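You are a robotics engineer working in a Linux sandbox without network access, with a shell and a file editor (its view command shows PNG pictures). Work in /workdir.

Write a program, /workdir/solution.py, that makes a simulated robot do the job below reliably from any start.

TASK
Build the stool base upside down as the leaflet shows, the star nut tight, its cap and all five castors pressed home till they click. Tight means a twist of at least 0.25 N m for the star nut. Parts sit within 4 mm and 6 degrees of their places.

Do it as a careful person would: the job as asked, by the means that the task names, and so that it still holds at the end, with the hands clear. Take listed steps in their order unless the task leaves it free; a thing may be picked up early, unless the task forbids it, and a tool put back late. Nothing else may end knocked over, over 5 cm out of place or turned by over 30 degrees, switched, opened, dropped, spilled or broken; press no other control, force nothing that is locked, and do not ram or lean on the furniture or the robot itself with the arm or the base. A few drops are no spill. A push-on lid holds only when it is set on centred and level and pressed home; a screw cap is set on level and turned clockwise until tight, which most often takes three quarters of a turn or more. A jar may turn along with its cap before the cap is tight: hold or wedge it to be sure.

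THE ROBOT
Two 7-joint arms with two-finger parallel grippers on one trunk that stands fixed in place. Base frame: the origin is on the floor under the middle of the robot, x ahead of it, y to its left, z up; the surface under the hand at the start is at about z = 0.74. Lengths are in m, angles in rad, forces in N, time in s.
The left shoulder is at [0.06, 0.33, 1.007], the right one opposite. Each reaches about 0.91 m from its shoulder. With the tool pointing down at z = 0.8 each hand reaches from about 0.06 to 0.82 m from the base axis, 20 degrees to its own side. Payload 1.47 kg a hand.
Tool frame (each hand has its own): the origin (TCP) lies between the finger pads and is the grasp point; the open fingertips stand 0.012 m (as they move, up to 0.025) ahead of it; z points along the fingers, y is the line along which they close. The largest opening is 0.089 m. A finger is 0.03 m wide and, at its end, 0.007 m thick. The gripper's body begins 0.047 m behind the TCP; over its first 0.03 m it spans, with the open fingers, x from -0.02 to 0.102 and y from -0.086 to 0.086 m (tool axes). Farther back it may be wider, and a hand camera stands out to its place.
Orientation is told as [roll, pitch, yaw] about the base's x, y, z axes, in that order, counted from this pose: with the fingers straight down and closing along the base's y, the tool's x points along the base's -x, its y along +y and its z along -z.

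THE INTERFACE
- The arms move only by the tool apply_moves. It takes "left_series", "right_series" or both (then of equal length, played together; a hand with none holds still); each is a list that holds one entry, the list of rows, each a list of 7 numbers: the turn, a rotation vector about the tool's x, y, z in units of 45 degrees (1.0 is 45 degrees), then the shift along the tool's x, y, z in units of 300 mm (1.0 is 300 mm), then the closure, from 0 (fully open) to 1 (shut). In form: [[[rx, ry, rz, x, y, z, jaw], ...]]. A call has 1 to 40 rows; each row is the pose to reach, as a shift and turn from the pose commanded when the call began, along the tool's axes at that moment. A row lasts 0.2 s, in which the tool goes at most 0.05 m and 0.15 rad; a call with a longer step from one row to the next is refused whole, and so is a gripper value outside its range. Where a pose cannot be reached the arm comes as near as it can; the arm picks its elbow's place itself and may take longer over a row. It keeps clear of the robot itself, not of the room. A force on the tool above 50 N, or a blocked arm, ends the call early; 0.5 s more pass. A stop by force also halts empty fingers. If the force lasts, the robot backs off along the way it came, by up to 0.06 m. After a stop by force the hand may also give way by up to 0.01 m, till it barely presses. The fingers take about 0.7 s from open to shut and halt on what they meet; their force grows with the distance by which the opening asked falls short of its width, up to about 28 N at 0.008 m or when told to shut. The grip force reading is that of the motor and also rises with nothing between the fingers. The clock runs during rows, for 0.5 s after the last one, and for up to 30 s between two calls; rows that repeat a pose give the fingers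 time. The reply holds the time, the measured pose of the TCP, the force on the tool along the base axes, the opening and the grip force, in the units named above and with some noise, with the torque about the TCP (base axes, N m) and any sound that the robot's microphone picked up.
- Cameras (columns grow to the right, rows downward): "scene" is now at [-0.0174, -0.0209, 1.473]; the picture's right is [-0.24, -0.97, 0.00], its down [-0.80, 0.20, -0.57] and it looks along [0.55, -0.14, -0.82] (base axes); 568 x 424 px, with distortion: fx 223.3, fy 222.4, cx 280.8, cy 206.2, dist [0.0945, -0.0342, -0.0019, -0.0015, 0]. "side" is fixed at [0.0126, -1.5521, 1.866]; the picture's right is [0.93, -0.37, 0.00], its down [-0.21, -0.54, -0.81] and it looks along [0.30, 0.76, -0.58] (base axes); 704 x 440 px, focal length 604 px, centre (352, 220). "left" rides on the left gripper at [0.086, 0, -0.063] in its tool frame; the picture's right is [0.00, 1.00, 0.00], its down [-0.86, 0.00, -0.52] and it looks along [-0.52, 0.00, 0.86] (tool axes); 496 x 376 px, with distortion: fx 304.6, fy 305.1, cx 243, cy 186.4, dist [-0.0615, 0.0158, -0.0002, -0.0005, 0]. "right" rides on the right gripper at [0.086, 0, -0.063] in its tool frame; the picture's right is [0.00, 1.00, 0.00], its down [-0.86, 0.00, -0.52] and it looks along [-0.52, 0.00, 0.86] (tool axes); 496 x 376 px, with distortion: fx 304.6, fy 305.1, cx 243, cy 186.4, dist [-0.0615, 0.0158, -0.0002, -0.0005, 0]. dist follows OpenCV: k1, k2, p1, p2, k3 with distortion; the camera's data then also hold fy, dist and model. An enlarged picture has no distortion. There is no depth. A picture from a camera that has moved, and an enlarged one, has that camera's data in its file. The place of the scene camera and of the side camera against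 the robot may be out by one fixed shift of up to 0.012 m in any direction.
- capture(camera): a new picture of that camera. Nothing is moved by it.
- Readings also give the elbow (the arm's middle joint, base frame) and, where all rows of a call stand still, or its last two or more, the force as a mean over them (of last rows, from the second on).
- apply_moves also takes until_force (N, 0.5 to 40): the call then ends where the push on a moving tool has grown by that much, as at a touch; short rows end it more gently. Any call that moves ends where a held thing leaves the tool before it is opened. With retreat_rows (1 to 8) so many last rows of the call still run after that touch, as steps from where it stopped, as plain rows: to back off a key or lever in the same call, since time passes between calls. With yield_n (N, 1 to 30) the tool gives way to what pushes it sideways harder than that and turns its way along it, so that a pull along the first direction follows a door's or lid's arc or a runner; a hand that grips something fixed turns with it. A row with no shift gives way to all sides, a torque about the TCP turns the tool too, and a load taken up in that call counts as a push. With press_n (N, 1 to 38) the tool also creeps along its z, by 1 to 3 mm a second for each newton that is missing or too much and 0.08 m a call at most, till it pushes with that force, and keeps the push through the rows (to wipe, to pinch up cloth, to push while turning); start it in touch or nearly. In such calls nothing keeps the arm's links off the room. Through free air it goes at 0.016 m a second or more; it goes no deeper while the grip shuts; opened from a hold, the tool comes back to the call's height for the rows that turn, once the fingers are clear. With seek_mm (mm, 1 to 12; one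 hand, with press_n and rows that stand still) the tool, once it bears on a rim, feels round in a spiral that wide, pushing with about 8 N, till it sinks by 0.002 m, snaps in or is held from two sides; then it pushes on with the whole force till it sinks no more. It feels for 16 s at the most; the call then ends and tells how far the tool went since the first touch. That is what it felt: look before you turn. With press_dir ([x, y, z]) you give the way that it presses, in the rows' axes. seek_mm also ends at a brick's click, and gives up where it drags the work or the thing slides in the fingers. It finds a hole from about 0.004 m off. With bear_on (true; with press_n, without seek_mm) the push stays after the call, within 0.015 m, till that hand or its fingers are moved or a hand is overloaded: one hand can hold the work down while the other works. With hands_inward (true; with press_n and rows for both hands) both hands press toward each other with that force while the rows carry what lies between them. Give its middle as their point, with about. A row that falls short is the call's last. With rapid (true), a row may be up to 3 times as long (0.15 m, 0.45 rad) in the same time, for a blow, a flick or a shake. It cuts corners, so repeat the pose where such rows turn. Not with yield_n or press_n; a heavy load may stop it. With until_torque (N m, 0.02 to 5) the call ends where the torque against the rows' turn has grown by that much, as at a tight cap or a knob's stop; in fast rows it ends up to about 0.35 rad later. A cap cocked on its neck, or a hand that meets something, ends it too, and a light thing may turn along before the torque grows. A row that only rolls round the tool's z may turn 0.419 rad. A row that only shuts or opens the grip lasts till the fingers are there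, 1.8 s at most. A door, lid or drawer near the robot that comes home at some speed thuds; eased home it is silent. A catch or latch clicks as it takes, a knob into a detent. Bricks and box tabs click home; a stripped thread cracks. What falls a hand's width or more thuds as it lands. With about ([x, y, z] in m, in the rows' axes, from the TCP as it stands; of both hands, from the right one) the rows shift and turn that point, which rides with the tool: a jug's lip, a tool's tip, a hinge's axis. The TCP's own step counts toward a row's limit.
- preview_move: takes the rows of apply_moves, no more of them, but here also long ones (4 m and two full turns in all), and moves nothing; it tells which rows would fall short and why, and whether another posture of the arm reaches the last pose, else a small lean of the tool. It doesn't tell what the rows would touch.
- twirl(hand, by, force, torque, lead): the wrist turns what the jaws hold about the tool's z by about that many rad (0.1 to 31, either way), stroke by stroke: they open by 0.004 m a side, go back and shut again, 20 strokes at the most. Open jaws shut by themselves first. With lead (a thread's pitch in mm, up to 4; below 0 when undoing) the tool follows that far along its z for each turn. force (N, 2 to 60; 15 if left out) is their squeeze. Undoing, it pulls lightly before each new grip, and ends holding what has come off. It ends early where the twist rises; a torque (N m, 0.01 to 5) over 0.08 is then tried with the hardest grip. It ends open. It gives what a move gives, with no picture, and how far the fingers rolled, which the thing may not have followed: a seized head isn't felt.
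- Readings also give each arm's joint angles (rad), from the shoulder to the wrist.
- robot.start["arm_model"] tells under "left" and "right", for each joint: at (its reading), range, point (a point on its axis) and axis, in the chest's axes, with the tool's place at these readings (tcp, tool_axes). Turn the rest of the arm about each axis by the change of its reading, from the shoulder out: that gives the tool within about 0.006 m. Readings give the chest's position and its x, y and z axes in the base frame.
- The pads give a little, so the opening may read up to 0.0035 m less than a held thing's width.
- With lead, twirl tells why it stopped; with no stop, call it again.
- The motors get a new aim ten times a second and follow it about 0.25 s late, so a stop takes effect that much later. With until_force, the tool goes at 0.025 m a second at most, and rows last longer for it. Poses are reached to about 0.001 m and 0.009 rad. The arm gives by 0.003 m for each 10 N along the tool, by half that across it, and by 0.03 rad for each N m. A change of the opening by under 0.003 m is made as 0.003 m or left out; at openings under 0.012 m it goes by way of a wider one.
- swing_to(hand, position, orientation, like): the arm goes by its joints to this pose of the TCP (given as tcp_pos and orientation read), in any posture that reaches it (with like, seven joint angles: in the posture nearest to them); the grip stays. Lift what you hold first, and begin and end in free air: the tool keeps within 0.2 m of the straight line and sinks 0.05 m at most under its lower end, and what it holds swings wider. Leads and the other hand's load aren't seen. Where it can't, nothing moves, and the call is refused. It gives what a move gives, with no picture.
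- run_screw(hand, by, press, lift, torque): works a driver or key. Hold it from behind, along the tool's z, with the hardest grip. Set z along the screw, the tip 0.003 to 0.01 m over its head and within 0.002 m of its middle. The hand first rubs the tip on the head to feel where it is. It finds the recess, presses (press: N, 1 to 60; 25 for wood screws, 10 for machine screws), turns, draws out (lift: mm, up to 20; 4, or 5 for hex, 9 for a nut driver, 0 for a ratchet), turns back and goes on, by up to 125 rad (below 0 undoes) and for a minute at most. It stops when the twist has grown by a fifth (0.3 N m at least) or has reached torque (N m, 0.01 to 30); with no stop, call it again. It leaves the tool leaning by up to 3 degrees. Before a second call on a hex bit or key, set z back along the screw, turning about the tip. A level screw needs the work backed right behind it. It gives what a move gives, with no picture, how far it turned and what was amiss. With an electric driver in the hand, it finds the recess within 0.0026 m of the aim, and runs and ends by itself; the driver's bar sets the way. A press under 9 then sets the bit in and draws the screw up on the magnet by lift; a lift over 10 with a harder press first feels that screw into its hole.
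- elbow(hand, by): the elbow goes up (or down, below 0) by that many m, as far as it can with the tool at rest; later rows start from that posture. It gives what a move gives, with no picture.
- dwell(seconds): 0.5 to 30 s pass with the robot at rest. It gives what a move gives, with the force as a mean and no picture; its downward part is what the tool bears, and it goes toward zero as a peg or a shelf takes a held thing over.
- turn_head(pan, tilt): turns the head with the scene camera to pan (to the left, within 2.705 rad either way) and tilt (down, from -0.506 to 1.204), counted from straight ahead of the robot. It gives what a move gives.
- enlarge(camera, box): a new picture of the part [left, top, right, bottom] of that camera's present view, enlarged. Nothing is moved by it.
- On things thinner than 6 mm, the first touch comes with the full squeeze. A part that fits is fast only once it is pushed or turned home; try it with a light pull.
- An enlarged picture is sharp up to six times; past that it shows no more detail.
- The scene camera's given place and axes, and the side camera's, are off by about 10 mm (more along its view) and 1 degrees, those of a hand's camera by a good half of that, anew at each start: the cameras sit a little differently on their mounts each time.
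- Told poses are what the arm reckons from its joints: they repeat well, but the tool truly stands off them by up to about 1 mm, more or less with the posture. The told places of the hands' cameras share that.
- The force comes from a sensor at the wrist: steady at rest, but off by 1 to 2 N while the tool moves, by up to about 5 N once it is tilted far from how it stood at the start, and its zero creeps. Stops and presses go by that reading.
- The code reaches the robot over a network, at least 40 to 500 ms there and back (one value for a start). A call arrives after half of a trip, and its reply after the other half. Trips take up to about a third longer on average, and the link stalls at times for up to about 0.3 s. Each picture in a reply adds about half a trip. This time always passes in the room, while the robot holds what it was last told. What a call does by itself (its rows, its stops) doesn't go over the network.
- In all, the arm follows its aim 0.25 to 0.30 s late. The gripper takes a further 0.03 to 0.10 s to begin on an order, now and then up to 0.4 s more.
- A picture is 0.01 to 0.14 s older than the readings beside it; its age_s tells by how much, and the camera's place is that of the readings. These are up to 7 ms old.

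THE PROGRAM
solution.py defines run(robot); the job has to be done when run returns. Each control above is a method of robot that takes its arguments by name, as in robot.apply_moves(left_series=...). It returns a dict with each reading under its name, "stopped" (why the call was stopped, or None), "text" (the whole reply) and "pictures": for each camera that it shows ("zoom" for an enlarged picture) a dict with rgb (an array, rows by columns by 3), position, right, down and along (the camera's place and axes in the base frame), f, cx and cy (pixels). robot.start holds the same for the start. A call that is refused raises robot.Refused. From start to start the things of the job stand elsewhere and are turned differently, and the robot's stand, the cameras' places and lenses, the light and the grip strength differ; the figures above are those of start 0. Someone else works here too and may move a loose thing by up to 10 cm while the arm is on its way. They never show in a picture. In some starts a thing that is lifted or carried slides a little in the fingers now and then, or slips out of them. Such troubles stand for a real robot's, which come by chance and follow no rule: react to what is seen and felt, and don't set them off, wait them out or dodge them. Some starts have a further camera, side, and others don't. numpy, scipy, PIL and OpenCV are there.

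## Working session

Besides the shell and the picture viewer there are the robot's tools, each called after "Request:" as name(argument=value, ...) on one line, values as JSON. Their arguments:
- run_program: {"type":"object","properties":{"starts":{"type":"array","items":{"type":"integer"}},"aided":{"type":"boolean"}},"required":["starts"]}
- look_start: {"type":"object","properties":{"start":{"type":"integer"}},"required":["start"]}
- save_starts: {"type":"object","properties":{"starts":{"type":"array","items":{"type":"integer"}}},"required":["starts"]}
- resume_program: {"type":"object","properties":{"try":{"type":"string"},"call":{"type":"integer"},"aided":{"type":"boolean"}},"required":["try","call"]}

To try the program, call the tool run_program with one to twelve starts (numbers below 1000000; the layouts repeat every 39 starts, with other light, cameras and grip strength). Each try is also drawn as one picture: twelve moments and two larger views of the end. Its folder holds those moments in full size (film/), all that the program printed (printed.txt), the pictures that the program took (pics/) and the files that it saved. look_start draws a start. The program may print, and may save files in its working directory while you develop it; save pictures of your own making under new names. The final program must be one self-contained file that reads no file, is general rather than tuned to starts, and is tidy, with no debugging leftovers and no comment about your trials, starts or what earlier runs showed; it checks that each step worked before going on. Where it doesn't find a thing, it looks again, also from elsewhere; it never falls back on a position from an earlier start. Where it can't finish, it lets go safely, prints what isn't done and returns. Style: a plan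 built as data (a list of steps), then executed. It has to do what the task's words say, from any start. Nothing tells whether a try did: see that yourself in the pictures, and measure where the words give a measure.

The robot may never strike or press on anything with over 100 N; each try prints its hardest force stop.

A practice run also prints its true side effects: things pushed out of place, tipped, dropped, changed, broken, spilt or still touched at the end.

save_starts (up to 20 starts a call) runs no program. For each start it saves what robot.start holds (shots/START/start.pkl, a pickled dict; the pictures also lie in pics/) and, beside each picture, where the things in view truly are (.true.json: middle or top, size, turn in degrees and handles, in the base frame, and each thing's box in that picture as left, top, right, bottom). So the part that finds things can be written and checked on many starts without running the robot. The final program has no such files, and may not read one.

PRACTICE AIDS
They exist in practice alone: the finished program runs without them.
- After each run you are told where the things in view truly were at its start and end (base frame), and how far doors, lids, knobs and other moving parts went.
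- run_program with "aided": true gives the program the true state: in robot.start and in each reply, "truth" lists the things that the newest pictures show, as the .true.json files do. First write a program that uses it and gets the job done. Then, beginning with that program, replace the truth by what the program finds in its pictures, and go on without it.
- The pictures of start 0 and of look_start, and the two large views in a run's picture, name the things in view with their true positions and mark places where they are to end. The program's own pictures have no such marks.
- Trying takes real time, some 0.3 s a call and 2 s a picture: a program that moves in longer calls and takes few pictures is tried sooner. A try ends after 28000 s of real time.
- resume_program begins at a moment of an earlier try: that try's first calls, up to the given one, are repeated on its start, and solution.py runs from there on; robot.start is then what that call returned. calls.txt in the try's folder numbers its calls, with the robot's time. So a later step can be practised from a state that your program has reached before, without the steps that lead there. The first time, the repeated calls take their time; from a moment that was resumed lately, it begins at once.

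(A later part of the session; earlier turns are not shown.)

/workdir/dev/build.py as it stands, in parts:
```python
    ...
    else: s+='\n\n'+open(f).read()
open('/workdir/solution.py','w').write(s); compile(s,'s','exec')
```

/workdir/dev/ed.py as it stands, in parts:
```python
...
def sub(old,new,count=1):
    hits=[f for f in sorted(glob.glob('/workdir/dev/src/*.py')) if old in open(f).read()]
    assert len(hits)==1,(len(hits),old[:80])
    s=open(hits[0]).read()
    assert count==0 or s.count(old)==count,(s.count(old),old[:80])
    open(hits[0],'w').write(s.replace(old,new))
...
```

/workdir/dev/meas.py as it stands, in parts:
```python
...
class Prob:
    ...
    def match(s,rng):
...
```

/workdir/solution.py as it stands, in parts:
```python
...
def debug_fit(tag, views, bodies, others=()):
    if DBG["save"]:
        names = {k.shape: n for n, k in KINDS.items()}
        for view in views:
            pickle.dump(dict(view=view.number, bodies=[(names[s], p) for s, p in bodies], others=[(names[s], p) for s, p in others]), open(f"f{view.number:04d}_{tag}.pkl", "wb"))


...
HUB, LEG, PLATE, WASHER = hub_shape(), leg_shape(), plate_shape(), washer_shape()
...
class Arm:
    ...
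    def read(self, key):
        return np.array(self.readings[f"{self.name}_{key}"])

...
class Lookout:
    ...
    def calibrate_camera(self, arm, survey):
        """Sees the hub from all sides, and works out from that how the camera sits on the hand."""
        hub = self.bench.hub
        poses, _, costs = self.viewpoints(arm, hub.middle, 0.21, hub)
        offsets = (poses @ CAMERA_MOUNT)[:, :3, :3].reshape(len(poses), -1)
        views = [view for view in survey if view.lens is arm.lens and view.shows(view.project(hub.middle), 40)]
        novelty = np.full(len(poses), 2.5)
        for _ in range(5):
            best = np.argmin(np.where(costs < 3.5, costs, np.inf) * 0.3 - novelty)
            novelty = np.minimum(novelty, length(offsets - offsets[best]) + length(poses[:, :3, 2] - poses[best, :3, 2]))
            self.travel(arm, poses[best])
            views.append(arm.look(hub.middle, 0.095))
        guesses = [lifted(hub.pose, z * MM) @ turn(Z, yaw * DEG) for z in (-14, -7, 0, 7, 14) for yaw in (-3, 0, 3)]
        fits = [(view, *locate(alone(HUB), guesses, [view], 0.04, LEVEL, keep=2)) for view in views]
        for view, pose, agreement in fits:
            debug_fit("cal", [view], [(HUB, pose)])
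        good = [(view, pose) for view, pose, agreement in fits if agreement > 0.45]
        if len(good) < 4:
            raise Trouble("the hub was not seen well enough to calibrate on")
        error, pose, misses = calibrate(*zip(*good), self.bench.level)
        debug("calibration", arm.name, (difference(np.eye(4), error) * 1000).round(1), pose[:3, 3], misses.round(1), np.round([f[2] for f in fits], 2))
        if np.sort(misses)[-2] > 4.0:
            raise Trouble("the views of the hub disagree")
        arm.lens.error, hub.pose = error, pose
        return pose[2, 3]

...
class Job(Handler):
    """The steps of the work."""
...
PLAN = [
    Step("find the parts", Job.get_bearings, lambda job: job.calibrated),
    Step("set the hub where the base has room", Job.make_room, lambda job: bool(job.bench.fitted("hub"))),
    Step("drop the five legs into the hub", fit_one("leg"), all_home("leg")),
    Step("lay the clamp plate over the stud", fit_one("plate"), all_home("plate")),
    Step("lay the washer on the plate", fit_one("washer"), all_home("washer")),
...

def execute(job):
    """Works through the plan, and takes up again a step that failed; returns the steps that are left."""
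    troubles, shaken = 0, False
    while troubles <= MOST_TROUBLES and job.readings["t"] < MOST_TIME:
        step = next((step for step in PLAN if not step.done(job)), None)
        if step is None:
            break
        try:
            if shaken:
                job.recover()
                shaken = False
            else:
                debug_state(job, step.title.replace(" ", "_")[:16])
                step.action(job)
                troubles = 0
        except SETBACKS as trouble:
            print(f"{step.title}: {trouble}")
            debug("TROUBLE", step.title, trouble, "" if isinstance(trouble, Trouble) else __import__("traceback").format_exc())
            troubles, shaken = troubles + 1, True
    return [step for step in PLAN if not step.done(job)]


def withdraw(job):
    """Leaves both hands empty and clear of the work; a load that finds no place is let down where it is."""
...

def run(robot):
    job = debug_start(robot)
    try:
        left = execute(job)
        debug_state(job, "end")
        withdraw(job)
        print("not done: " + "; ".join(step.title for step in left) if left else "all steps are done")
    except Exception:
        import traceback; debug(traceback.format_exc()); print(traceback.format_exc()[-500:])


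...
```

```bash
cd /workdir/dev; cat src/70_handling.py
```

```text
# ------------------------------------------------------------------------------------------- handling

class Handler(Lookout):
    """Picks things up and puts them down."""

    def __init__(self, robot):
        super().__init__(robot)
        self.site = None

    def look_at_load(self, arm):
        view = arm.look(arm.load.middle, arm.load.kind.shape.radius + 0.012)
        self.see_load(arm, view)
        return view

    def close_on(self, arm, thing, grasp):
        """Goes down from over a thing and pinches it; on a washer that lies flat, the tips slide on its ground."""
        goal = thing.pose @ grasp.tool
        arm.jaw = 1 - grasp.opening / WIDEST
        arm.glide(backed(goal, FEELING_HEIGHT - 0.01), settle=3)
        grazing = thing.name == "washer" and carry(grasp.tool, [0, 0, finger_reach(grasp.width)])[2] > 0
        if arm.move(goal, 0.005, until_force=6)["stopped"] and apart(arm.pose, goal) > 2.5 * MM:
            raise Trouble(f"the fingers met something on their way down to the {thing.name}")
        if grazing:
            arm.press(2.5, 6, inward=0)
            arm.jaw = 1.0
            arm.press(2.5, 8, inward=0)
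        else:
            arm.set_gap(0.0)
        if abs(arm.gap + 1 * MM - grasp.width) > 5 * MM:
            raise Trouble(f"the fingers did not close on the {thing.name}")

    def pick(self, plan):
        arm, thing, grasp = plan.arm, plan.thing, plan.grasp
        debug("pick", thing.name, arm.name, "cost", plan.cost, "lean", lean_of(thing.pose @ grasp.tool) / DEG, lean_of(grasp.tool) / DEG, "slope", (thing.pose @ grasp.tool)[2, 1], "open", grasp.opening, carry(inv(grasp.tool), np.zeros(3)))
        arm.open_wide()
        self.travel(arm, backed(thing.pose @ grasp.tool, FEELING_HEIGHT))
        view = arm.look(thing.middle, thing.kind.shape.radius + 0.012)
        pose, agreement = fit(alone(thing.kind.shape), thing.pose, [view], SHIFTED, self.bench.bodies(thing))
        debug("hover", (difference(thing.pose, pose) * 1000).round(2), agreement)
        debug_fit("hover", [view], [(thing.kind.shape, pose)], self.bench.bodies(thing))
        if agreement < 0.4:
            raise Trouble(f"the {thing.name} is no longer where it was")
        thing.pose = pose
        self.bench.bad_grips.append(pose @ grasp.tool)
        self.close_on(arm, thing, grasp)
        arm.load, arm.hold, arm.source = thing, inv(arm.pose) @ pose, pose
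        arm.glide(lifted(arm.pose, 0.035), 0.008)
        self.look_at_load(arm)
        self.bench.bad_grips.pop()
        self.draw_in(arm)

    def draw_in(self, arm):
        """Brings a load that hangs near an edge of the bench further in, just clear of what lies there."""
        spot = arm.load.middle[:2]
        inner = GRID[self.bench.inside(SAFE_MARGIN)]
        step = inner[length(inner - spot).argmin()] - spot
        way = np.array([shift(*share * step) @ arm.pose for share in np.linspace(0, 1, 12)])
        rise = max(0.0, 0.008 - self.terrain().headroom(way, arm.bulk(), (10,)).min())
        if length(step) > 0.02 and rise < 0.04 and np.isfinite(arm.reach([lifted(way[-1], rise)], self.terrain(), CRUISE)[1][0]):
            if rise > 1 * MM:
                arm.glide(lifted(way[0], rise), 0.015, 0)
            arm.glide(lifted(way[-1], rise), 0.02, 0)

    def release(self, arm):
        """Opens the fingers a little, the lower one staying where it is, and draws them away."""
        line = arm.pose[:3, 1]
        arm.load, arm.jaw = None, max(0.0, 1 - (arm.gap + 9 * MM) / WIDEST)
        arm.move(shift(*4.5 * MM * line * line[2]) @ arm.pose, settle=2)
        arm.glide(backed(arm.pose, 0.05), 0.015, 0)

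    def set_down(self, arm, goal, anyhow=False):
        """Lowers the load by feel and lets go of it; anyhow, also where it bears on something too early."""
        thing = arm.load
        goal = grounded(thing.kind.shape, goal, self.bench.level)
        self.travel(arm, lifted(goal @ inv(arm.hold), FEELING_HEIGHT))
        with suppress(Trouble):
            self.look_at_load(arm)
        tool = goal @ inv(arm.hold)
        arm.move(lifted(tool, FEELING_HEIGHT - 0.01), 0.01, 0)
        if not arm.move(lifted(tool, 0.008), 0.005, 0, until_force=4)["stopped"]:
            arm.move(lifted(tool, -0.003), 0.0015, until_force=3)
        if arm.pose[2, 3] - tool[2, 3] > 0.012 and not anyhow:
            self.bench.things.append(Thing(thing.kind, goal))
            raise Trouble(f"the {thing.name} met something on its way down")
        thing.pose, thing.sure = goal, False
        self.release(arm)

    def set_aside(self, thing, useful=None):
        """Moves a thing to a roomy place, the right way up if it can; tells whether there was a way.

        useful tells of a pose whether a thing that lies well already is worth moving there.
        """
        self.make_sure(thing)
        for goals, costs in spare_places(self.bench, self.arms, thing, self.site):
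            for _ in range(5):
                plan = plan_transfer(self.arms, thing, goals, self.terrain(thing), False, costs)
                if plan is None:
                    break
                goal = goals[plan.goal]
                debug("aside", thing.name, thing.middle, "->", carry(goal, thing.kind.middle), tilt_of(goal) / DEG)
                if not (useful and thing.lies_well) or useful(grounded(thing.kind.shape, goal, self.bench.level)):
                    self.pick(plan)
                    self.set_down(plan.arm, goal)
                    return True
                costs = costs + 20 * (length(goals[:, :2, 3] - goal[:2, 3]) < 0.06)
        return False

    def finger_on(self, thing, spot, yaws, gap=0.0, step=np.zeros(3)):
        """Sets fingertips on a spot on top of a thing, free to go on by a step; returns the arm, if one can."""
        tools = np.array([tool_at(spot, yaw, lean * DEG) @ shift(z=-finger_reach(gap))
                          for yaw in yaws for lean in (0, 12, 24)])
        terrain, over = self.terrain(thing), shift(z=0.045) @ tools
        costs = 4 * lean_of(tools) + self.terrain().crowding(over, [gap]) + np.array(
            [arm.reach(over, terrain, 0.03)[1] + arm.reach(shift(*step) @ tools, terrain)[1] for arm in self.arms])
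        for share in np.linspace(0, 1, 9) if step.any() else ():
            costs += 0.1 * terrain.crowding(shift(*share * step) @ tools, [gap])
        if np.isinf(costs.min()):
            return None
        hand, best = np.unravel_index(costs.argmin(), costs.shape)
        arm = self.arms[hand]
        self.travel(arm, over[best])
        arm.set_gap(gap)
        arm.sounds = ""
        if not arm.move(lifted(tools[best], -0.01), 0.003, until_force=3)["stopped"]:
            raise Trouble(f"the fingers did not meet the {thing.name}")
        return arm

    def drag(self, thing):
        """Draws a thing along the bench by its top, to where it has more room; tells whether there was a way."""
        start, step = thing.middle, step_into_open(self.bench, self.arms, thing)
        top = relief([thing.body], self.bench.level)[length(GRID - start[:2]) < 0.015].max()
        yaws = heading(thing.pose[:3, 0]) + np.array([45, 90, 135, -45, -90, -135]) * DEG
        arm = step.any() and self.finger_on(thing, np.append(start[:2], top), yaws, step=step)
        debug("drag", thing.name, start, step, arm and arm.name)
        if not arm:
            return False
        arm.move(shift(*step) @ arm.pose, 0.004, press_n=5, press_dir=(-arm.pose[2, :3]).tolist())
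        arm.glide(lifted(arm.pose, 0.04), 0.01)
        thing.pose, thing.sure = shift(*step) @ thing.pose, False
        self.make_sure(thing, arm)
        return True

    def thin_out(self, thing, distance):
        """Takes a loose neighbour from within this distance of a thing; tells whether there was a way."""
        around = footprint([thing.body], distance)
        neighbours = [other for other in self.bench.things
                      if other.free and other is not thing and (footprint([other.body]) & around).any()]
        return any(self.set_aside(other, lambda pose: not (footprint([(other.kind.shape, pose)]) & around).any())
                   for other in sorted(neighbours, key=lambda other: length(other.middle - thing.middle)))

    def shift_away(self, thing, useful=None):
        """Sets a thing aside, or else makes room round it for the fingers."""
        if not (self.set_aside(thing, useful) or self.thin_out(thing, 0.03) or self.drag(thing)
                or self.thin_out(thing, 0.08)):
            raise Trouble(f"there is no way to take hold of the {thing.name}")

    def put_back(self, arm):
        """Gets rid of the load, at a roomy place or else where it came from."""
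        terrain = self.terrain()
        for goals, costs in spare_places(self.bench, self.arms, arm.load, self.site):
            tools = shift(z=SHORT_DROP) @ goals @ inv(arm.hold)
            usable = np.flatnonzero(lean_of(tools) < MOST_LEAN)[:600]
            if len(usable):
                costs = (costs + lean_of(tools))[usable] + terrain.crowding(tools[usable], (arm.gap, arm.gap + 9 * MM))
                costs += arm.reach(tools[usable], terrain, CRUISE)[1]
                if np.isfinite(costs.min()):
                    return self.set_down(arm, goals[usable[costs.argmin()]], anyhow=True)
        self.set_down(arm, arm.source, anyhow=True)

    def free_hands(self):
        """Lets go of what stands on the bench, lifts both hands and puts down what they carry."""
        for arm in self.arms:
            if not arm.load and arm.jaw == 1:
                arm.set_gap(arm.gap + 9 * MM)
            if arm.pose[2, 3] < self.bench.level + 0.16:
                arm.move((lifted if arm.load else backed)(arm.pose, 0.06), 0.01)
            if not arm.load:
                arm.unwind()
        for arm in sorted(self.arms, key=lambda arm: arm.pose[2, 3]):
            if not arm.load:
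                self.park(arm)
        for arm in self.arms:
            if arm.load:
                self.put_back(arm)
```

```bash
cd /workdir/dev; cat src/80_steps.py; cat x_stress.py; cat lg.py ed.py
```

```text
# ---------------------------------------------------------------------------------------------- steps

GONE_IN = {"leg": 2, "plate": 2, "washer": 17, "nut": 15, "cap": 4.5, "castor": 15}      # mm over its place
HOME = {"leg": 3.3, "plate": 3.3, "washer": 8, "nut": 6, "cap": 5, "castor": 5}     # the same, as one picture tells it
AWKWARD = 6.0               # a part that costs more than this to fit is first laid where it is easier to take
PUSHES = (18, 28, 38)       # N, tried in turn till a part clicks
NUT_PITCH = 1.5             # mm
NUT_TWIST = 0.45            # N m; the job asks for 0.25 at least


class Job(Handler):
    """The steps of the work."""

    def __init__(self, robot):
        super().__init__(robot)
        self.under_way = None       # the part that is being fitted, and its place

    def make_room(self):
        """One move toward a clear site with the hub in its middle."""
        bench, hub = self.bench, self.bench.hub
        self.make_sure(hub)
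        if self.site is None:
            self.site = choose_site(bench, self.arms)
        arrived = apart(self.site, hub.pose) < 0.008 and tilt_of(hub.pose) < 2 * DEG
        hindrances = [thing for thing in in_the_way(bench, self.site) if thing.name != "leg"]
        hindrances += [] if arrived else in_the_way(bench, self.site, hub_only=True)
        if hindrances:
            self.shift_away(hindrances[0])
        elif arrived:
            hub.place = np.eye(4)
        else:
            goals = [self.site @ turn(Z, 72 * DEG * k) for k in range(5)]
            plan = plan_transfer(self.arms, hub, goals, self.terrain(hub), False)
            if plan is None:
                return self.shift_away(hub)
            self.pick(plan)
            self.set_down(plan.arm, goals[plan.goal])
            self.make_sure(hub, plan.arm)

    def blockers(self, name, places, *but):
        """For each of some places, the loose things that lie where a part of this kind would be, or under it."""
        hub, skin = self.bench.hub.pose, skin_of(KINDS[name].shape)
        grounds = [(thing, footprint([thing.body], 0.006)) for thing in self.bench.things if thing.free and thing not in but]
        return [[thing for thing, ground in grounds if ground[cells(carry(hub @ place, skin))].any()] for place in places]

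    def plan_fitting(self, thing, pose=None):
        """The best transfer of a part to a place in the assembly, and that place; with a pose, as if it lay so."""
        part = thing if pose is None else replace(thing, pose=pose)
        if part.name == "castor" and not part.lies_well:    # only on its side does it show just where its stem is
            return None
        places = places_for(part.name, self.bench)
        if part.name in ("leg", "castor"):
            places = [place for place, others in zip(places, self.blockers(part.name, places, thing)) if not others]
        plan = plan_transfer(self.arms, part, [self.bench.hub.pose @ place for place in places], self.terrain(thing), True)
        debug("plan", thing.name, part.middle, plan and plan.cost)
        return (plan, places[plan.goal]) if plan else None

    def effort(self, thing, pose):
        """What it would cost to fit a part if it lay in this pose."""
        choice = self.plan_fitting(thing, pose)
        return choice[0].cost if choice else np.inf

    def choose_part(self, name):
        """The next part of a kind, seen from close by, with its transfer and place where it can be fitted as it lies."""
        bench = self.bench
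        parts = sorted((thing for thing in bench.all(name) if thing.free), key=lambda thing: apart(thing.pose, bench.hub.pose))
        if not parts:
            raise Trouble(f"no {name} was found")
        choices = []
        for part in parts:
            choices += filter(None, [self.plan_fitting(part)])
            if choices and choices[-1][0].cost < (4.5 if name == "castor" else 3):
                break
        plan, place = min(choices, key=lambda choice: choice[0].cost, default=(None, None))
        part = plan.thing if plan else parts[0]
        if part.sure:
            return part, plan, place
        self.make_sure(part, plan and plan.arm)
        return self.choose_part(name)

    def clear_way(self, part):
        """One move toward fitting a part: a slot is cleared, or the part is laid where a fit grip can be had."""
        blockers = self.blockers("leg", places_for("leg", self.bench))
        if blockers and all(blockers):
            self.shift_away(min(blockers, key=len)[0])
        else:
            self.shift_away(part, lambda pose: np.isfinite(self.effort(part, pose)))

    def line_up(self, arm, place):
        """Corrects the load over its place in the assembly, till it is 2 mm from entering; returns that place."""
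        thing, hub = arm.load, self.bench.hub
        mouth, entry = MOUTH[thing.name], ENTRY[thing.name]
        for height in (0.008, 0.002, 0.002, 0.002):
            view = arm.look(carry(hub.pose @ place, mouth) + [0, 0, entry], 0.09 if thing.name in ("plate", "castor") else 0.05)
            self.see_load(arm, view)
            if thing.name == "castor":
                place = self.see_socket(place, view, side_on=True)
            else:
                self.see_core(view)
            if thing.name != "leg":
                place = spun_like(place, inv(hub.pose) @ thing.pose, mouth)
            goal = lifted(hub.pose @ place, entry + height)
            miss = carry(thing.pose, mouth) - carry(goal, mouth)
            debug("line up", (miss * 1000).round(2), (difference(goal, thing.pose)[3:] / DEG).round(2))
            if length(miss[:2]) < 0.5 * MM and abs(miss[2]) < 1 * MM and length(difference(goal, thing.pose)[3:]) < 1 * DEG:
                break
            stopped = arm.move(goal @ inv(arm.hold), 0.005, 2, until_force=7)["stopped"]
            if stopped and thing.pose[2, 3] - goal[2, 3] > 6 * MM:
                raise Trouble(f"the {thing.name} met something over its place")
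        return place

    def miss_of(self, thing, place):
        """How far the mouth of a part is from where it is to be."""
        return carry(thing.pose, MOUTH[thing.name]) - carry(self.bench.hub.pose @ place, MOUTH[thing.name])

    def height_over(self, thing, place):
        return self.miss_of(thing, place)[2]

    def lower(self, arm, place):
        """Lets the load down toward its place till it bears on something; tells whether it has gone in."""
        thing = arm.load
        overhang = -carry(inv(arm.hold), hand_points(30)[0])[:, 2].min()
        beyond = -max(overhang, 0) - 1.5 * MM if thing.name == "washer" else 2 * MM
        arm.move(lifted(arm.pose, -self.height_over(thing, place) - beyond), 0.002, until_force=4)
        miss = self.miss_of(thing, place)
        debug("short", miss * 1000)
        return miss[2] < GONE_IN[thing.name] * MM and length(miss[:2]) < 4.5 * MM

    def insert(self, arm, place):
        """Lets the load into its place, feeling for the way in where it bears on a rim; returns that place."""
        thing = arm.load
        self.travel(arm, lifted(self.bench.hub.pose @ place @ inv(arm.hold), ENTRY[thing.name] + 0.02))
        for _ in range(3):
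            place = self.line_up(arm, place)
            arm.sounds = ""
            if self.lower(arm, place):
                return place
            arm.seek()
            if arm.clicked or self.lower(arm, place):
                return place
            arm.glide(lifted(arm.pose, ENTRY[thing.name] + 0.015 - self.height_over(thing, place)), 0.005)
        raise Trouble(f"the {thing.name} did not go in")

    def fit_part(self, name):
        """Brings one part into the assembly, clears its way, or presses down one that is in but not home."""
        for thing in self.bench.fitted(name):
            if not thing.home:
                return self.press_down(thing)
        thing, plan, place = self.choose_part(name)
        if plan is None:
            return self.clear_way(thing)
        if plan.cost > AWKWARD and self.set_aside(thing, lambda pose: self.effort(thing, pose) < plan.cost - 2):
            return
        arm = plan.arm
        if name == "castor":
            for view in self.close_views(arm, carry(self.bench.hub.pose @ place, STEM_ROOT), 0.03, 1):
                place = self.see_socket(place, view, side_on=False)
        self.pick(plan)
        self.under_way = thing, place
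        place = self.insert(arm, place)
        if name in PUSH_FITS:
            for force in PUSHES:
                if not arm.clicked and self.height_over(thing, place) > -3 * MM:
                    arm.press(force, 5)
                    debug("short", self.height_over(thing, place))
            arm.press(2, 5)
        thing.clicked = arm.clicked
        self.release(arm)
        self.confirm(thing, place, [arm.look(thing.middle, thing.kind.shape.radius + 0.02)])
        self.under_way = None

    def confirm(self, thing, place, views):
        """Checks in pictures that a part is in its place, and whether it is home there."""
        if not self.see_seat(thing, place, views):
            raise Trouble(f"the {thing.name} is not seen in its place")
        height = self.height_over(thing, place)
        fast = thing.clicked if thing.name in PUSH_FITS else thing.name != "nut"
        thing.home = fast and height < HOME[thing.name] * MM
        if thing.home:
            thing.place = place if thing.name == "leg" else spun_like(place, thing.place, MOUTH[thing.name])
            thing.pose = self.bench.hub.pose @ thing.place
        if thing.home and thing.name == "leg":
            self.see_leg(thing, views)
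        debug_state(self, thing.name + "_done")

    def press_down(self, thing):
        """Presses on a fitted part from above with the fingertips; plate and washer are pressed beside the stud."""
        spot = {"leg": [-45, 0, 35.2], "castor": [6, 0, 25], "plate": [0, 0, 13], "washer": [0, 0, 2], "cap": [0, 0, 12]}
        yaws = np.arange(0, 360, 30 if thing.kind.period == 0 else 180) * DEG + heading(thing.pose[:3, 0])
        gap = 0.016 if thing.name in ("plate", "washer") else 0.0
        arm = self.finger_on(thing, carry(thing.pose, np.multiply(spot[thing.name], MM)), yaws, gap)
        if arm is None:
            raise Trouble(f"no hand gets over the {thing.name}")
        if thing.name in PUSH_FITS:
            for force in PUSHES:
                if not arm.clicked:
                    arm.press(force, 6)
            arm.press(2, 5)
        else:
            arm.move(lifted(arm.pose, -0.02), 0.001, until_force=10)
        arm.glide(lifted(arm.pose, 0.04), 0.01)
        place = home_place(thing)
        self.under_way, thing.place, thing.clicked = (thing, place), None, True
        self.confirm(thing, place, self.two_views(thing, arm))
        self.under_way = None
        if not thing.home:
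            if thing.name == "leg":
                thing.place, thing.sure = None, False
            raise Trouble(f"the {thing.name} does not go home")

    def tighten(self):
        """One hand holds a leg while the other screws the nut down till it is tight."""
        bench = self.bench
        nut = bench.fitted("nut")[0]
        place = home_place(nut)
        turner, yaw, leg, grasp = plan_tightening(bench, self.arms)
        holder = self.other(turner)
        for arm in self.arms:
            arm.open_wide()

        def over_nut(height, yaw):
            return tool_at(bench.hub.pose[:3, 3] * [1, 1, 0] + (nut.pose[2, 3] + finger_reach(0.042) + 2.5 * MM + height) * Z, yaw)

        def see_nut():
            view = turner.look(nut.middle, 0.06)
            self.see_core(view)
            if not self.see_seat(nut, place, [view]):
                raise Trouble("the nut is not seen on the stud")
            return self.height_over(nut, place)

        self.travel(turner, over_nut(0.03, yaw))
        around = self.terrain(extra=[(TURNING_HAND, bench.hub.pose)])
        holder.travel(lifted(leg.pose @ grasp.tool, FEELING_HEIGHT), around)
        self.see_leg(leg, [holder.look(leg.middle, 0.1)])
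        self.close_on(holder, leg, grasp)
        height, tight = see_nut(), False
        for _ in range(5):
            turner.jaw = 1 - 0.056 / WIDEST
            yaw = heading(turner.pose[:3, 0])
            turner.glide(over_nut(0.02, yaw), 0.02, 3)
            if turner.move(over_nut(0, yaw), 0.004, until_force=6)["stopped"]:
                raise Trouble("the fingers met something on their way down to the nut")
            angle = min(31.0, 2 * np.pi * (max(height, 0) / MM / NUT_PITCH + 1))
            reply = turner.call("twirl", hand=turner.name, by=float(angle), force=15, torque=NUT_TWIST, lead=NUT_PITCH)
            turner.jaw = 1 - turner.gap / WIDEST
            turner.move(lifted(turner.pose, 0.03), 0.01)
            turner.unwind()
            height = see_nut()
            if "torque asked" in (reply["stopped"] or ""):
                tight = height < HOME["nut"] * MM
                break
        self.release(holder)
        holder.travel(holder.rest, around)
        if not tight:
            raise Trouble("the nut did not come down tight")
        nut.place, nut.home = home_place(nut), True
        bench.move_assembly(bench.hub.pose)
        debug_state(self, "tight")

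    def recover(self):
        """Frees the hands and finds everything anew, also a part that may have come to rest in its place."""
        self.free_hands()
        if not self.calibrated:
            return
        bench, views = self.bench, self.photograph_bench()
        if bench.fitted("hub"):
            self.find_base(views)
        if self.under_way:
            (thing, place), self.under_way = self.under_way, None
            thing.pose, thing.place = bench.hub.pose @ place, None
            self.see_seat(thing, place, self.two_views(thing))
        self.site = bench.hub.pose if bench.fitted("leg") else None
        self.take_stock(views, bench.assembly() if bench.fitted("leg") else [])


_swing = Arm.swing
_rng = {}
def _test_swing(self, goal, joints, splits=4):
    rng = _rng.setdefault(0, np.random.default_rng(int(self.robot.start["pictures"]["scene"]["rgb"].sum())))
    name = self.load and self.load.name
    counts = _rng.setdefault(1, {})
    if name and splits == 4 and counts.get(name, 0) < 2 and rng.random() < {"leg": 0.2, "castor": 0.17, "hub": 0.3}.get(name, 0.55) and apart(goal, self.pose) > 0.05:
        counts[name] = counts.get(name, 0) + 1
        now = self.read("joint angles")
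        share = rng.uniform(0.05, 0.95)
        half = now + (joints - now) * share
        _swing(self, self.chain.forward(half[None])[0][0], half, 3)
        way = unit(goal[:3, 3] - self.pose[:3, 3])
        debug("TEST DROP", name, self.load.middle)
        self.load, self.jaw = None, max(0.0, 1 - (self.gap + 0.012) / WIDEST)
        self.move(shift(*0.05 * way) @ self.pose, 0.02)
        raise Trouble(f"test: let go of the {name}")
    return _swing(self, goal, joints, splits)
Arm.swing = _test_swing
MOST_TIME = 3800
import sys,glob,re,os
run=sys.argv[1]
if not os.path.isdir(run): run=sorted(glob.glob(f'/workdir/runs/*{run}'))[-1]
a=int(sys.argv[2]) if len(sys.argv)>2 else 0; b=int(sys.argv[3]) if len(sys.argv)>3 else 10**9
mode=sys.argv[4] if len(sys.argv)>4 else 'n'   # a: all calls, n: only notable calls
n=0
for l in open(run+'/log.txt'):
    l=l.rstrip(); m=re.match(r'\s+#(\d+)',l)
    if m: n=int(m.group(1))
    if not a<=n<=b: continue
    if m:
        if mode!='a' and not ('{' in l or 'stopped' in l or "['" in l or '["' in l): continue
        l=l.strip().replace('the force on the tool changed by as much as was asked; the commanded pose now lies on the row\'s line, as ','').replace(', ',' ')
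        l=re.sub(r"'press_dir': \[.*?\]",'',l)
    print(re.sub(r' +',' ',l)[:int(os.environ.get('W',230))])
import glob
def sub(old,new,count=1):
    hits=[f for f in sorted(glob.glob('/workdir/dev/src/*.py')) if old in open(f).read()]
    assert len(hits)==1,(len(hits),old[:80])
    s=open(hits[0]).read()
    assert count==0 or s.count(old)==count,(s.count(old),old[:80])
    open(hits[0],'w').write(s.replace(old,new))
def between(start,end,new):
    hits=[f for f in sorted(glob.glob('/workdir/dev/src/*.py')) if start in open(f).read()]
    assert len(hits)==1,(len(hits),start)
    s=open(hits[0]).read();a=s.index(start);b=s.index(end,a+1) if end else len(s)
    open(hits[0],'w').write(s[:a]+new+s[b:])
```

```bash
cd /workdir/dev; cat > final.py <<'EOF'
"""Builds the clean solution.py from src/, without the development aids."""
import glob,re,ast
s=''.join(open(f).read() for f in sorted(glob.glob('/workdir/dev/src/*.py')) if '15_debug' not in f)
s=s.replace('''        for view, pose, agreement in fits:
            debug_fit("cal", [view], [(HUB, pose)])
''','')
s=s[:s.index('def run(robot):')]+'''def run(robot):
    job = Job(robot)
    try:
        execute(job)
    finally:
        withdraw(job)
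        left = [step.title for step in PLAN if not step.done(job)]
        print("not done: " + "; ".join(left) if left else "all steps are done")
'''
s=''.join(l for l in s.splitlines(True) if not re.match(r'\s*debug\w*\(',l))
s=re.sub(r'\n{4,}','\n\n\n',s)
assert 'debug' not in s and 'DBG' not in s
compile(s,'s','exec')
open('/workdir/solution.py','w').write(s)
print(len(s.splitlines()),'lines;',sum(len(l)>120 for l in s.splitlines()),'over 120')
EOF
python3 - <<'EOF'
from ed import *
sub('''    """Works through the plan, and takes up again a step that failed; returns the steps that are left."""''','''    """Works through the plan, and takes up again a step that failed."""''')
sub('''            troubles, shaken = troubles + 1, True
    return [step for step in PLAN if not step.done(job)]
''','''            troubles, shaken = troubles + 1, True
''')
sub('''        left = execute(job)
''','''        execute(job)
        left = [step for step in PLAN if not step.done(job)]
''')
EOF
python3 final.py; cp -r src src_old9; grep -n -E "TROUBLE|TEST DROP|STATE|resurvey" ../runs/026_start285/log.txt | cut -c1-220
```

```text
2362 lines; 21 over 120
88:STATE 39 set_the_hub_wher real 164
120:STATE 59 set_the_hub_wher real 371
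121:STATE 59 drop_the_five_le real 481
169:STATE 84 leg_done real 562
170:STATE 84 drop_the_five_le real 562
211:STATE 106 leg_done real 603
212:STATE 106 drop_the_five_le real 603
253:STATE 128 leg_done real 648
254:STATE 128 drop_the_five_le real 648
313:STATE 159 leg_done real 722
314:STATE 159 drop_the_five_le real 722
361:STATE 184 leg_done real 775
362:STATE 184 lay_the_clamp_pl real 775
395:TEST DROP plate [ 0.6462 -0.1965  0.8707]
397:TROUBLE lay the clamp plate over the stud test: let go of the plate 
429:resurvey [-0.7 -0.3 -0.1  0.2 -0.   6.9] 0.6428 [-0.7 -0.3 -0.1  0.2 -0.   6.9] 0.6428
454:STATE 231 lay_the_clamp_pl real 934
507:STATE 260 plate_done real 1013
508:STATE 260 lay_the_washer_o real 1013
565:STATE 292 washer_done real 1095
566:STATE 292 set_the_star_nut real 1095
619:STATE 322 nut_done real 1156
620:STATE 322 screw_the_star_n real 1156
668:STATE 354 tight real 1673
669:STATE 354 press_the_cap_ho real 1673
703:TEST DROP cap [0.4915 0.1007 0.8422]
705:TROUBLE press the cap home test: let go of the cap 
737:resurvey [ 0.8 -0.1 -0.  -0.2 -0.1 11.2] 0.4883 [ 0.8 -0.1 -0.  -0.2 -0.1 11.1] 0.4885
756:STATE 402 press_the_cap_ho real 1842
815:STATE 434 cap_done real 1931
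816:STATE 434 press_the_five_c real 1931
881:STATE 471 castor_done real 2073
882:STATE 471 press_the_five_c real 2073
942:STATE 505 castor_done real 2199
943:STATE 505 press_the_five_c real 2199
1015:STATE 543 castor_done real 2461
1016:STATE 543 press_the_five_c real 2461
1073:STATE 577 press_the_five_c real 2753
1116:TROUBLE press the five castors home a leg is not where it was fitted 
1160:resurvey [-0.6  1.4  0.   0.   0.   8.4] 0.05937 [-53.1 124.6  -0.   -0.    0.  876.2] 0.1261
1161:TROUBLE press the five castors home the base was not found again 
1190:resurvey [-0.4  2.7 -0.  -0.   0.   3.3] 0.05714 [ -65.4  125.3   -0.1    0.    -0.1 -455.5] 0.1158
1191:TROUBLE press the five castors home the base was not found again 
1220:resurvey [ 1.1  1.8  0.  -0.  -0.  -2.9] 0.06413 [ -56.5  122.    -0.1   -0.     0.  -340.2] 0.1292
1221:TROUBLE press the five castors home the base was not found again 
1250:resurvey [-1.5  1.2 -0.  -0.  -0.   6.5] 0.05938 [-53.2 125.1  -0.   -0.   -0.  876. ] 0.1303
1251:TROUBLE press the five castors home the base was not found again 
1280:resurvey [ 1.2  0.9 -0.  -0.   0.  14. ] 0.05801 [-64.9 119.7   0.    0.    0.1 846.3] 0.1058
1281:TROUBLE press the five castors home the base was not found again 
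1310:resurvey [ 0.8  1.1 -0.  -0.  -0.   0.3] 0.06091 [ -55.7  121.7    0.     0.    -0.  -338.4] 0.1321
1311:TROUBLE press the five castors home the base was not found again 
1340:resurvey [-0.8  1.7  0.   0.   0.  10.2] 0.06147 [-63.5 126.   -0.1  -0.   -0.  847.2] 0.1167
1341:TROUBLE press the five castors home the base was not found again 
1342:STATE 741 end real 3164
```

```bash
cd /workdir/dev; W=260 python3 lg.py 026_start285 538 600 a
```

```text
#538 t=1296.3 r apply {'press_n': 18 } [0.5831 -0.0954 0.8072] F [-1.6 -1.1 17.2] M [0.27 0.23 0.11] gap 0.0525 27.2
short 0.000774
#539 t=1298.3 r apply {'press_n': 28 } [0.5836 -0.0953 0.8061] F [-2.4 -1.4 28.3] M [0.42 0.4 0.03] gap 0.0525 27.4 ['heard: snap']
short 0.000774
#540 t=1300.2 r apply {'press_n': 2 } [0.5836 -0.095 0.8066] F [2.1 0.8 2.1] M [0.12 0.17 0.0] gap 0.0518 27
#541 t=1301.6 r apply [0.5817 -0.0947 0.806] F [0.1 0.7 -0.5] M [-0.03 0.06 0.06] gap 0.0611 0.1
#542 t=1303.2 r apply [0.5936 -0.0916 0.8548] F [0.2 1.3 -0.4] M [-0.1 0.06 0.09] gap 0.0611 0
#543 look r [-0.1 -0.1 -0.6 1. 0.2 -0.9]
seat castor [0.13 0.14 0.17] 0.04793 0.6958
STATE 543 castor_done real 2461
STATE 543 press_the_five_c real 2461
plan castor [ 0.6426 -0.0042 0.7633] 6.311
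plan castor [ 0.4694 -0.1592 0.7633] 8.057
#544 t=1323.4 r apply [0.5934 -0.0914 0.8547] F [0.2 1.1 -0.7] M [-0.05 0.07 0.08] gap 0.089 0
way 0.145 0 0.028
#545 t=1325.0 r apply [0.593 -0.0913 0.9168] F [0.3 0.8 -0.7] M [-0.03 0.08 0.07] gap 0.089 0.1
#546 t=1327.2 r swing [0.623 0.0308 0.9028] F [0.1 0.2 -0.4] M [-0.05 0.01 -0.01] gap 0.089 0
#547 t=1328.5 r apply [0.6212 0.0312 0.8564] F [0.7 0.6 -0.2] M [-0.09 0.09 -0.06] gap 0.089 0
#548 look r [-0.2 -0. -0. 0.7 -1.5 -0.5]
way 0.145 0 0.028
#549 t=1330.1 r apply [0.6213 0.0305 0.9041] F [0.3 0.3 -0.5] M [-0.07 0.03 -0.03] gap 0.089 0.1
#550 t=1331.8 r swing [0.6615 -0.0382 0.8998] F [0.3 0.1 -0.7] M [0.01 0.07 0.02] gap 0.089 0.1
#551 t=1333.1 r apply [0.6633 -0.0386 0.8579] F [0.7 0.6 -1.0] M [-0.06 0.14 0.05] gap 0.089 0.1
#552 look r [ 0.3 -0.6 -0.3 -2.3 -1.8 0.6]
examine castor [ 0.6415 -0.0042 0.7635] 90 0.7193
 leaning [ 0.6417 -0.0044 0.7641] 90 0.7211 0.0007382
plan castor [ 0.6415 -0.0042 0.7635] None
plan castor [ 0.4694 -0.1592 0.7633] 8.057
way 0.145 0 0.028
#553 t=1351.1 r apply [0.6633 -0.0384 0.9006] F [0.3 0.4 -0.5] M [-0.03 0.08 0.02] gap 0.089 0.1
#554 t=1353.2 r swing [0.4694 -0.1186 0.9025] F [0.6 0.8 -0.6] M [-0.14 0.11 -0.04] gap 0.089 0.1
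#555 t=1354.6 r apply [0.4693 -0.1177 0.8576] F [0.4 0.6 -0.6] M [-0.12 0.07 -0.02] gap 0.089 0
#556 look r [-0.2 0.5 -0.6 3.5 1.5 -2. ]
way 0.125 0 0.028
#557 t=1355.9 r apply [0.4693 -0.1179 0.8821] F [0.4 0.5 -0.4] M [-0.1 0.07 -0.04] gap 0.089 0.1
#558 t=1358.8 r swing [0.5037 -0.1789 0.88] F [0.6 0.7 -0.6] M [-0.09 0.12 0.04] gap 0.089 0.1
#559 t=1360.0 r apply [0.5033 -0.1793 0.858] F [0.2 0.5 -0.8] M [-0.06 0.08 0.03] gap 0.089 0
#560 look r [-0. 0.4 0.1 0.9 -2. 1.2]
examine castor [ 0.469 -0.1593 0.7634] 90 0.7083
 leaning [ 0.4694 -0.1595 0.7639] 90 0.7162 0.0006657
plan castor [ 0.6415 -0.0042 0.7635] None
plan castor [ 0.469 -0.1593 0.7634] 6.465
aside castor [ 0.469 -0.1593 0.7634] -> [ 0.584 -0.408 0.7702] 90
plan castor [ 0.584 -0.408 0.7632] 3.056
pick castor right cost -0.02694 lean 0.002732 90 slope -4.767e-05 open 0.065 [-0. 0. 0.0055]
way 0.105 0 0.028
#561 t=1391.2 r apply [0.5032 -0.1792 0.8602] F [0.7 0.6 -1.0] M [-0.08 0.15 0.03] gap 0.089 0
#562 t=1394.0 r swing [0.4689 -0.1594 0.8568] F [0.4 0.4 -0.7] M [-0.07 0.07 0.0] gap 0.089 0
#563 t=1395.1 r apply [0.469 -0.1589 0.8279] F [0.6 0.8 -0.8] M [-0.14 0.11 0.0] gap 0.089 0.1
#564 look r [-0.4 0.2 0.8 -0.5 -5.5 4.5]
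hover [-0.68 -0.14 0.68 0.02 6.07 0.06] 0.681
#565 t=1397.0 r apply [0.4696 -0.1588 0.8195] F [0.4 0.6 -0.7] M [-0.1 0.08 0.0] gap 0.0646 0
#566 t=1400.2 r apply {'until_force': 6} [0.4698 -0.159 0.7693] F [0.3 0.5 -0.6] M [-0.1 0.06 0.0] gap 0.0646 0
#567 t=1402.1 r apply [0.4698 -0.1589 0.7696] F [0.4 0.6 -0.7] M [-0.12 0.07 0.0] gap 0.0499 27.8
#568 t=1404.0 r apply [0.4696 -0.1592 0.8047] F [0.5 0.4 -1.5] M [-0.07 0.1 -0.01] gap 0.0499 27.8
#569 look r [ 0.4 0.4 -0.9 -4.8 4.7 -1.5]
load [ 1.82 -0.07 0.29 1.67 -31.41 29.4 ] 0.6857 0.1681
carry 0.06 0 0.018
#570 t=1405.5 r apply [0.4695 -0.1592 0.8286] F [0.4 0.5 -1.6] M [-0.08 0.08 0.0] gap 0.0499 27.8
#571 t=1410.6 r swing [0.5836 -0.4101 0.828] F [0.3 0.4 -1.3] M [-0.08 0.06 0.0] gap 0.0499 27.9
#572 look r [ 0.5 -0.2 0.1 0.5 0.3 -0.1]
load [ 0. 0. 0. 0. -0. -0.] 0.7344 0.7144
#573 t=1411.9 r apply [0.5836 -0.4095 0.8201] F [0.3 0.7 -1.6] M [-0.12 0.05 0.0] gap 0.0499 27.9
#574 t=1414.6 r apply {'until_force': 4} [0.5837 -0.41 0.7777] F [0.5 0.4 -1.6] M [-0.08 0.09 0.0] gap 0.0499 27.4
#575 t=1417.0 r apply {'until_force': 3} [0.5842 -0.4105 0.7699] F [0.6 0.4 -0.9] M [-0.04 0.11 0.0] gap 0.0499 27.6 stopped in row 8 (right hand): far along as the tool got
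#576 t=1418.5 r apply [0.5842 -0.4105 0.77] F [0.6 0.4 -1.1] M [-0.07 0.09 0.0] gap 0.0589 0
#577 t=1420.2 r apply [0.5839 -0.4101 0.82] F [0.0 0.9 -0.9] M [-0.15 0.03 -0.01] gap 0.0589 0
STATE 577 press_the_five_c real 2753
plan castor [ 0.6415 -0.0042 0.7635] None
plan castor [ 0.584 -0.408 0.7632] 3.056
#578 t=1438.9 r apply [0.584 -0.41 0.8201] F [0.3 0.7 -1.0] M [-0.13 0.07 -0.01] gap 0.089 0
way 0.105 0 0.028
#579 t=1440.5 r apply [0.5839 -0.4101 0.8575] F [0.3 0.7 -0.8] M [-0.13 0.07 -0.01] gap 0.089 0.1
#580 t=1442.1 r swing [0.5636 -0.4435 0.863] F [0.0 1.0 -0.5] M [-0.11 0.0 -0.06] gap 0.089 0
#581 t=1443.3 r apply [0.564 -0.4424 0.8568] F [0.3 0.7 -0.5] M [-0.07 0.04 -0.02] gap 0.089 0.1
#582 look r [ 0.5 -0.5 1.1 -2.2 1.6 4.3]
way 0.105 0 0.028
#583 t=1444.6 r apply [0.564 -0.4427 0.8631] F [-0.1 0.8 -0.5] M [-0.09 -0.01 -0.05] gap 0.089 0
#584 t=1446.7 r swing [0.5844 -0.3684 0.86] F [0.5 0.5 -0.8] M [-0.11 0.09 -0.03] gap 0.089 0.1
#585 look r [ 0.4 -0.2 -0.2 0.2 0.3 0.2]
examine castor [ 0.5847 -0.408 0.7634] 90 0.7497
 leaning [ 0.5845 -0.4078 0.764 ] 90 0.755 0.0007153
plan castor [ 0.6415 -0.0042 0.7635] None
plan castor [ 0.5847 -0.408 0.7634] 3.056
way 0.145 0 0.028
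#586 t=1465.8 r apply [0.584 -0.3684 0.9] F [0.2 0.4 -0.7] M [-0.1 0.05 -0.02] gap 0.089 0
#587 t=1468.6 r swing [0.3238 0.1275 0.9028] F [0.5 0.8 -0.8] M [-0.08 0.15 0.07] gap 0.089 0.1
#588 t=1470.8 r apply [0.3209 0.1289 0.857] F [0.2 0.3 -0.8] M [-0.02 0.11 0.03] gap 0.089 0
#589 look r [ 0.4 0.2 0.3 -1. -0.3 0.5]
leg [ 0.75 1.88 0.08 0. -0.03 24.52] [0.8381 0.8381]
pick castor right cost 3.056 lean 45 44.99 slope 1.059e-06 open 0.065 [0. 0. 0.0055]
way 0.105 0 0.028
#590 t=1472.3 r apply [0.3209 0.1289 0.8636] F [0.5 0.6 -0.8] M [-0.07 0.14 0.06] gap 0.089 0.1
#591 t=1475.1 r swing [0.5806 -0.4082 0.864] F [-0.4 0.9 -0.5] M [-0.1 -0.04 -0.1] gap 0.089 0
#592 t=1476.4 r apply [0.5811 -0.408 0.8279] F [-0.3 0.2 -0.5] M [-0.04 -0.06 -0.02] gap 0.089 0
#593 look r [ 0.4 -0.2 -0.6 2.1 0.1 4. ]
hover [ 0.16 -0.03 0.56 -0. 0.18 0.04] 0.7577
#594 t=1478.4 r apply [0.5805 -0.4081 0.8172] F [-0.2 0.3 -0.6] M [-0.05 -0.06 -0.03] gap 0.0646 0.2
#595 t=1481.5 r apply {'until_force': 6} [0.5808 -0.4074 0.767] F [-0.1 0.7 -0.8] M [-0.08 -0.07 -0.08] gap 0.0646 0
#596 t=1483.1 r apply [0.5807 -0.4074 0.7671] F [0.1 0.6 -0.6] M [-0.09 -0.04 -0.07] gap 0.0509 27.5
#597 t=1485.0 r apply [0.5807 -0.4073 0.8017] F [-0.1 0.2 -1.1] M [-0.04 -0.02 -0.03] gap 0.0509 27.8
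#598 look r [-0.3 -0.7 0.5 7.9 -0.3 -2.8]
load [ 0.69 0.57 -0.44 -7.69 3.73 5.13] 0.7881 0.3135
carry 0.06 0 0.018
#599 t=1486.4 r apply [0.5798 -0.4081 0.8265] F [-0.1 0.4 -0.9] M [-0.06 -0.01 -0.07] gap 0.0509 27.7
#600 t=1492.2 r swing [0.2963 0.1326 0.8566] F [0.5 0.4 -1.6] M [-0.1 0.14 0.01] gap 0.0506 27.1
```

```bash
cd /workdir/dev; W=300 python3 lg.py 026_start285 599 630 a; cat sh.py; ls ../runs/026_start285/film ../runs/026_start285 | head -40
```

```text
#599 t=1486.4 r apply [0.5798 -0.4081 0.8265] F [-0.1 0.4 -0.9] M [-0.06 -0.01 -0.07] gap 0.0509 27.7
#600 t=1492.2 r swing [0.2963 0.1326 0.8566] F [0.5 0.4 -1.6] M [-0.1 0.14 0.01] gap 0.0506 27.1
#601 t=1493.4 r apply [0.2954 0.1319 0.8476] F [0.2 0.7 -2.0] M [-0.15 0.15 0.05] gap 0.0506 26.8
#602 look r [-0.9 -0.2 0.1 -6.3 2.8 3.8]
load [ 0.48 0.03 0.19 -0.43 8.23 -0.89] 0.7204 0.552
leg [-2.17 2.48 -1.54 0. 0. -0. ] [0.0805]
TROUBLE press the five castors home a leg is not where it was fitted
#603 t=1496.2 r apply [0.2955 0.132 0.9079] F [0.7 0.5 -1.6] M [-0.12 0.17 0.01] gap 0.0506 26.8
carry 0.125 0 0.028
#604 t=1497.7 r apply [0.2954 0.1319 0.9227] F [0.6 0.5 -1.4] M [-0.1 0.14 0.01] gap 0.0506 27.3
#605 t=1500.7 r swing [0.4918 0.3969 0.891] F [-0.2 1.2 -1.5] M [-0.09 -0.04 -0.09] gap 0.0506 26.4
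#606 t=1502.2 r apply [0.4908 0.3958 0.8265] F [-0.2 0.5 -1.3] M [-0.03 -0.03 -0.05] gap 0.0506 27.1
#607 look r [-0.4 -0.5 -0.8 0.1 0.3 -2.1]
load [ 1.13 -0.6 0.05 -46.03 -62.08 64.27] 0.8195 0.2111
#608 t=1503.7 r apply [0.4919 0.3955 0.8156] F [-0.3 0.9 -1.0] M [-0.09 -0.03 -0.08] gap 0.0506 27.3
#609 t=1506.3 r apply {'until_force': 4} [0.491 0.3958 0.7732] F [-0.3 0.5 -1.2] M [-0.02 -0.03 -0.06] gap 0.0506 27.1
#610 t=1508.8 r apply {'until_force': 3} [0.4914 0.3963 0.7669] F [-0.1 1.4 0.1] M [-0.03 0.0 -0.09] gap 0.0506 27.2 stopped in row 9 (right hand): far along as the tool got
#611 t=1510.3 r apply [0.4913 0.3964 0.7669] F [-0.6 0.8 -0.4] M [-0.05 -0.05 -0.1] gap 0.0592 0
#612 t=1511.9 r apply [0.4912 0.3962 0.8169] F [-0.4 0.6 -0.8] M [0.0 -0.06 -0.08] gap 0.0592 0.1
way 0.105 0 0.028
#613 t=1513.3 r apply [0.4906 0.3963 0.8689] F [-0.3 0.8 -0.3] M [-0.07 -0.02 -0.08] gap 0.0592 0
#614 t=1516.4 r swing [0.2796 -0.5602 1.06] F [-0.1 0.6 -0.4] M [-0.11 -0.02 -0.03] gap 0.0592 0.1
#615 t=1517.9 l apply [0.2802 0.5605 1.0599] F [0.4 0.4 -0.1] M [-0.05 0.06 -0.02] gap 0.089 0.1
way 0.105 0 0.028
#616 t=1520.8 l swing [0.3805 0.1204 1.0615] F [0.4 0.0 -0.1] M [0.0 0.04 0.0] gap 0.089 0
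#617 look l [-0.2 0. 0.4 -2. -1.1 1. ]
way 0.105 0 0.028
#618 t=1523.8 l swing [0.6595 0.1197 1.0614] F [0.2 0.6 -0.1] M [-0.07 0.01 -0.03] gap 0.089 0.1
#619 look l [ 0.2 -0.1 0.1 -0.5 -1.3 -0.4]
way 0.105 0 0.028
#620 t=1526.8 l swing [0.6603 0.399 1.0613] F [0.6 0.2 -0.1] M [-0.03 0.07 -0.02] gap 0.089 0
#621 look l [ 0.3 -0.1 0.3 0.1 0.5 -0.6]
way 0.105 0 0.028
#622 t=1530.1 l swing [0.3802 0.4004 1.0617] F [0.4 0.6 0.0] M [-0.07 0.06 -0.05] gap 0.089 0
#623 look l [ 0.4 -0.1 0.1 0. 0.4 -0.7]
way 0.105 0 0.028
#624 t=1532.0 l swing [0.2799 0.5604 1.0598] F [0.1 0.6 -0.3] M [-0.07 0.0 -0.02] gap 0.089 0
#625 t=1533.4 r apply [0.2799 -0.5598 1.0602] F [0.1 0.4 -0.7] M [-0.09 0.0 -0.03] gap 0.089 0.1
way 0.105 0 0.028
#626 t=1535.6 r swing [0.38 -0.4798 1.0619] F [0.1 0.4 -0.5] M [-0.08 -0.02 -0.04] gap 0.089 0
#627 look r [-0.4 -0.1 -0. -0.3 -0.5 -0.7]
way 0.105 0 0.028
#628 t=1538.1 r swing [0.6603 -0.4803 1.0612] F [0.2 0.4 0.0] M [-0.06 0.04 -0.03] gap 0.089 0
#629 look r [-0.6 -0.3 -0.4 -0.5 0.3 0.6]
way 0.105 0 0.028
#630 t=1540.5 r swing [0.6597 -0.1803 1.0611] F [0.3 0.2 -0.4] M [-0.04 0.01 -0.02] gap 0.089 0.1
import sys
from dv import *
run=sys.argv[1]
if not os.path.isdir(run): run=sorted(glob.glob(f'/workdir/runs/*{run}'))[-1]
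ns=[int(a) for a in sys.argv[2:] if a.isdigit()]
o=dict(a.split('=') for a in sys.argv[2:] if '=' in a)
show(run,ns,cols=int(o.get('c',3)),w=int(o.get('w',496)),s=int(o.get('s',1)),raw='raw' in o,gamma=float(o.get('g',0.7)))
../runs/026_start285:
calls.txt
f0003_cal.pkl
f0018_cal.pkl
f0020_cal.pkl
f0022_cal.pkl
f0024_cal.pkl
f0026_cal.pkl
f0028_cal.pkl
f0031_cal.pkl
f0033_cal.pkl
f0035_cal.pkl
f0037_cal.pkl
f0039_cal.pkl
f0041_hover.pkl
f0046_load.pkl
f0049_load.pkl
f0057_exam.pkl
f0059_exam.pkl
f0062_hover.pkl
f0067_load.pkl
f0071_base.pkl
f0071_load.pkl
f0073_base.pkl
f0073_load.pkl
f0075_base.pkl
f0075_load.pkl
f0077_base.pkl
f0077_load.pkl
f0084_leg.pkl
f0084_seat.pkl
f0089_hover.pkl
f0094_load.pkl
f0098_base.pkl
f0098_load.pkl
f0100_base.pkl
f0100_load.pkl
f0102_base.pkl
f0102_load.pkl
f0106_leg.pkl
```

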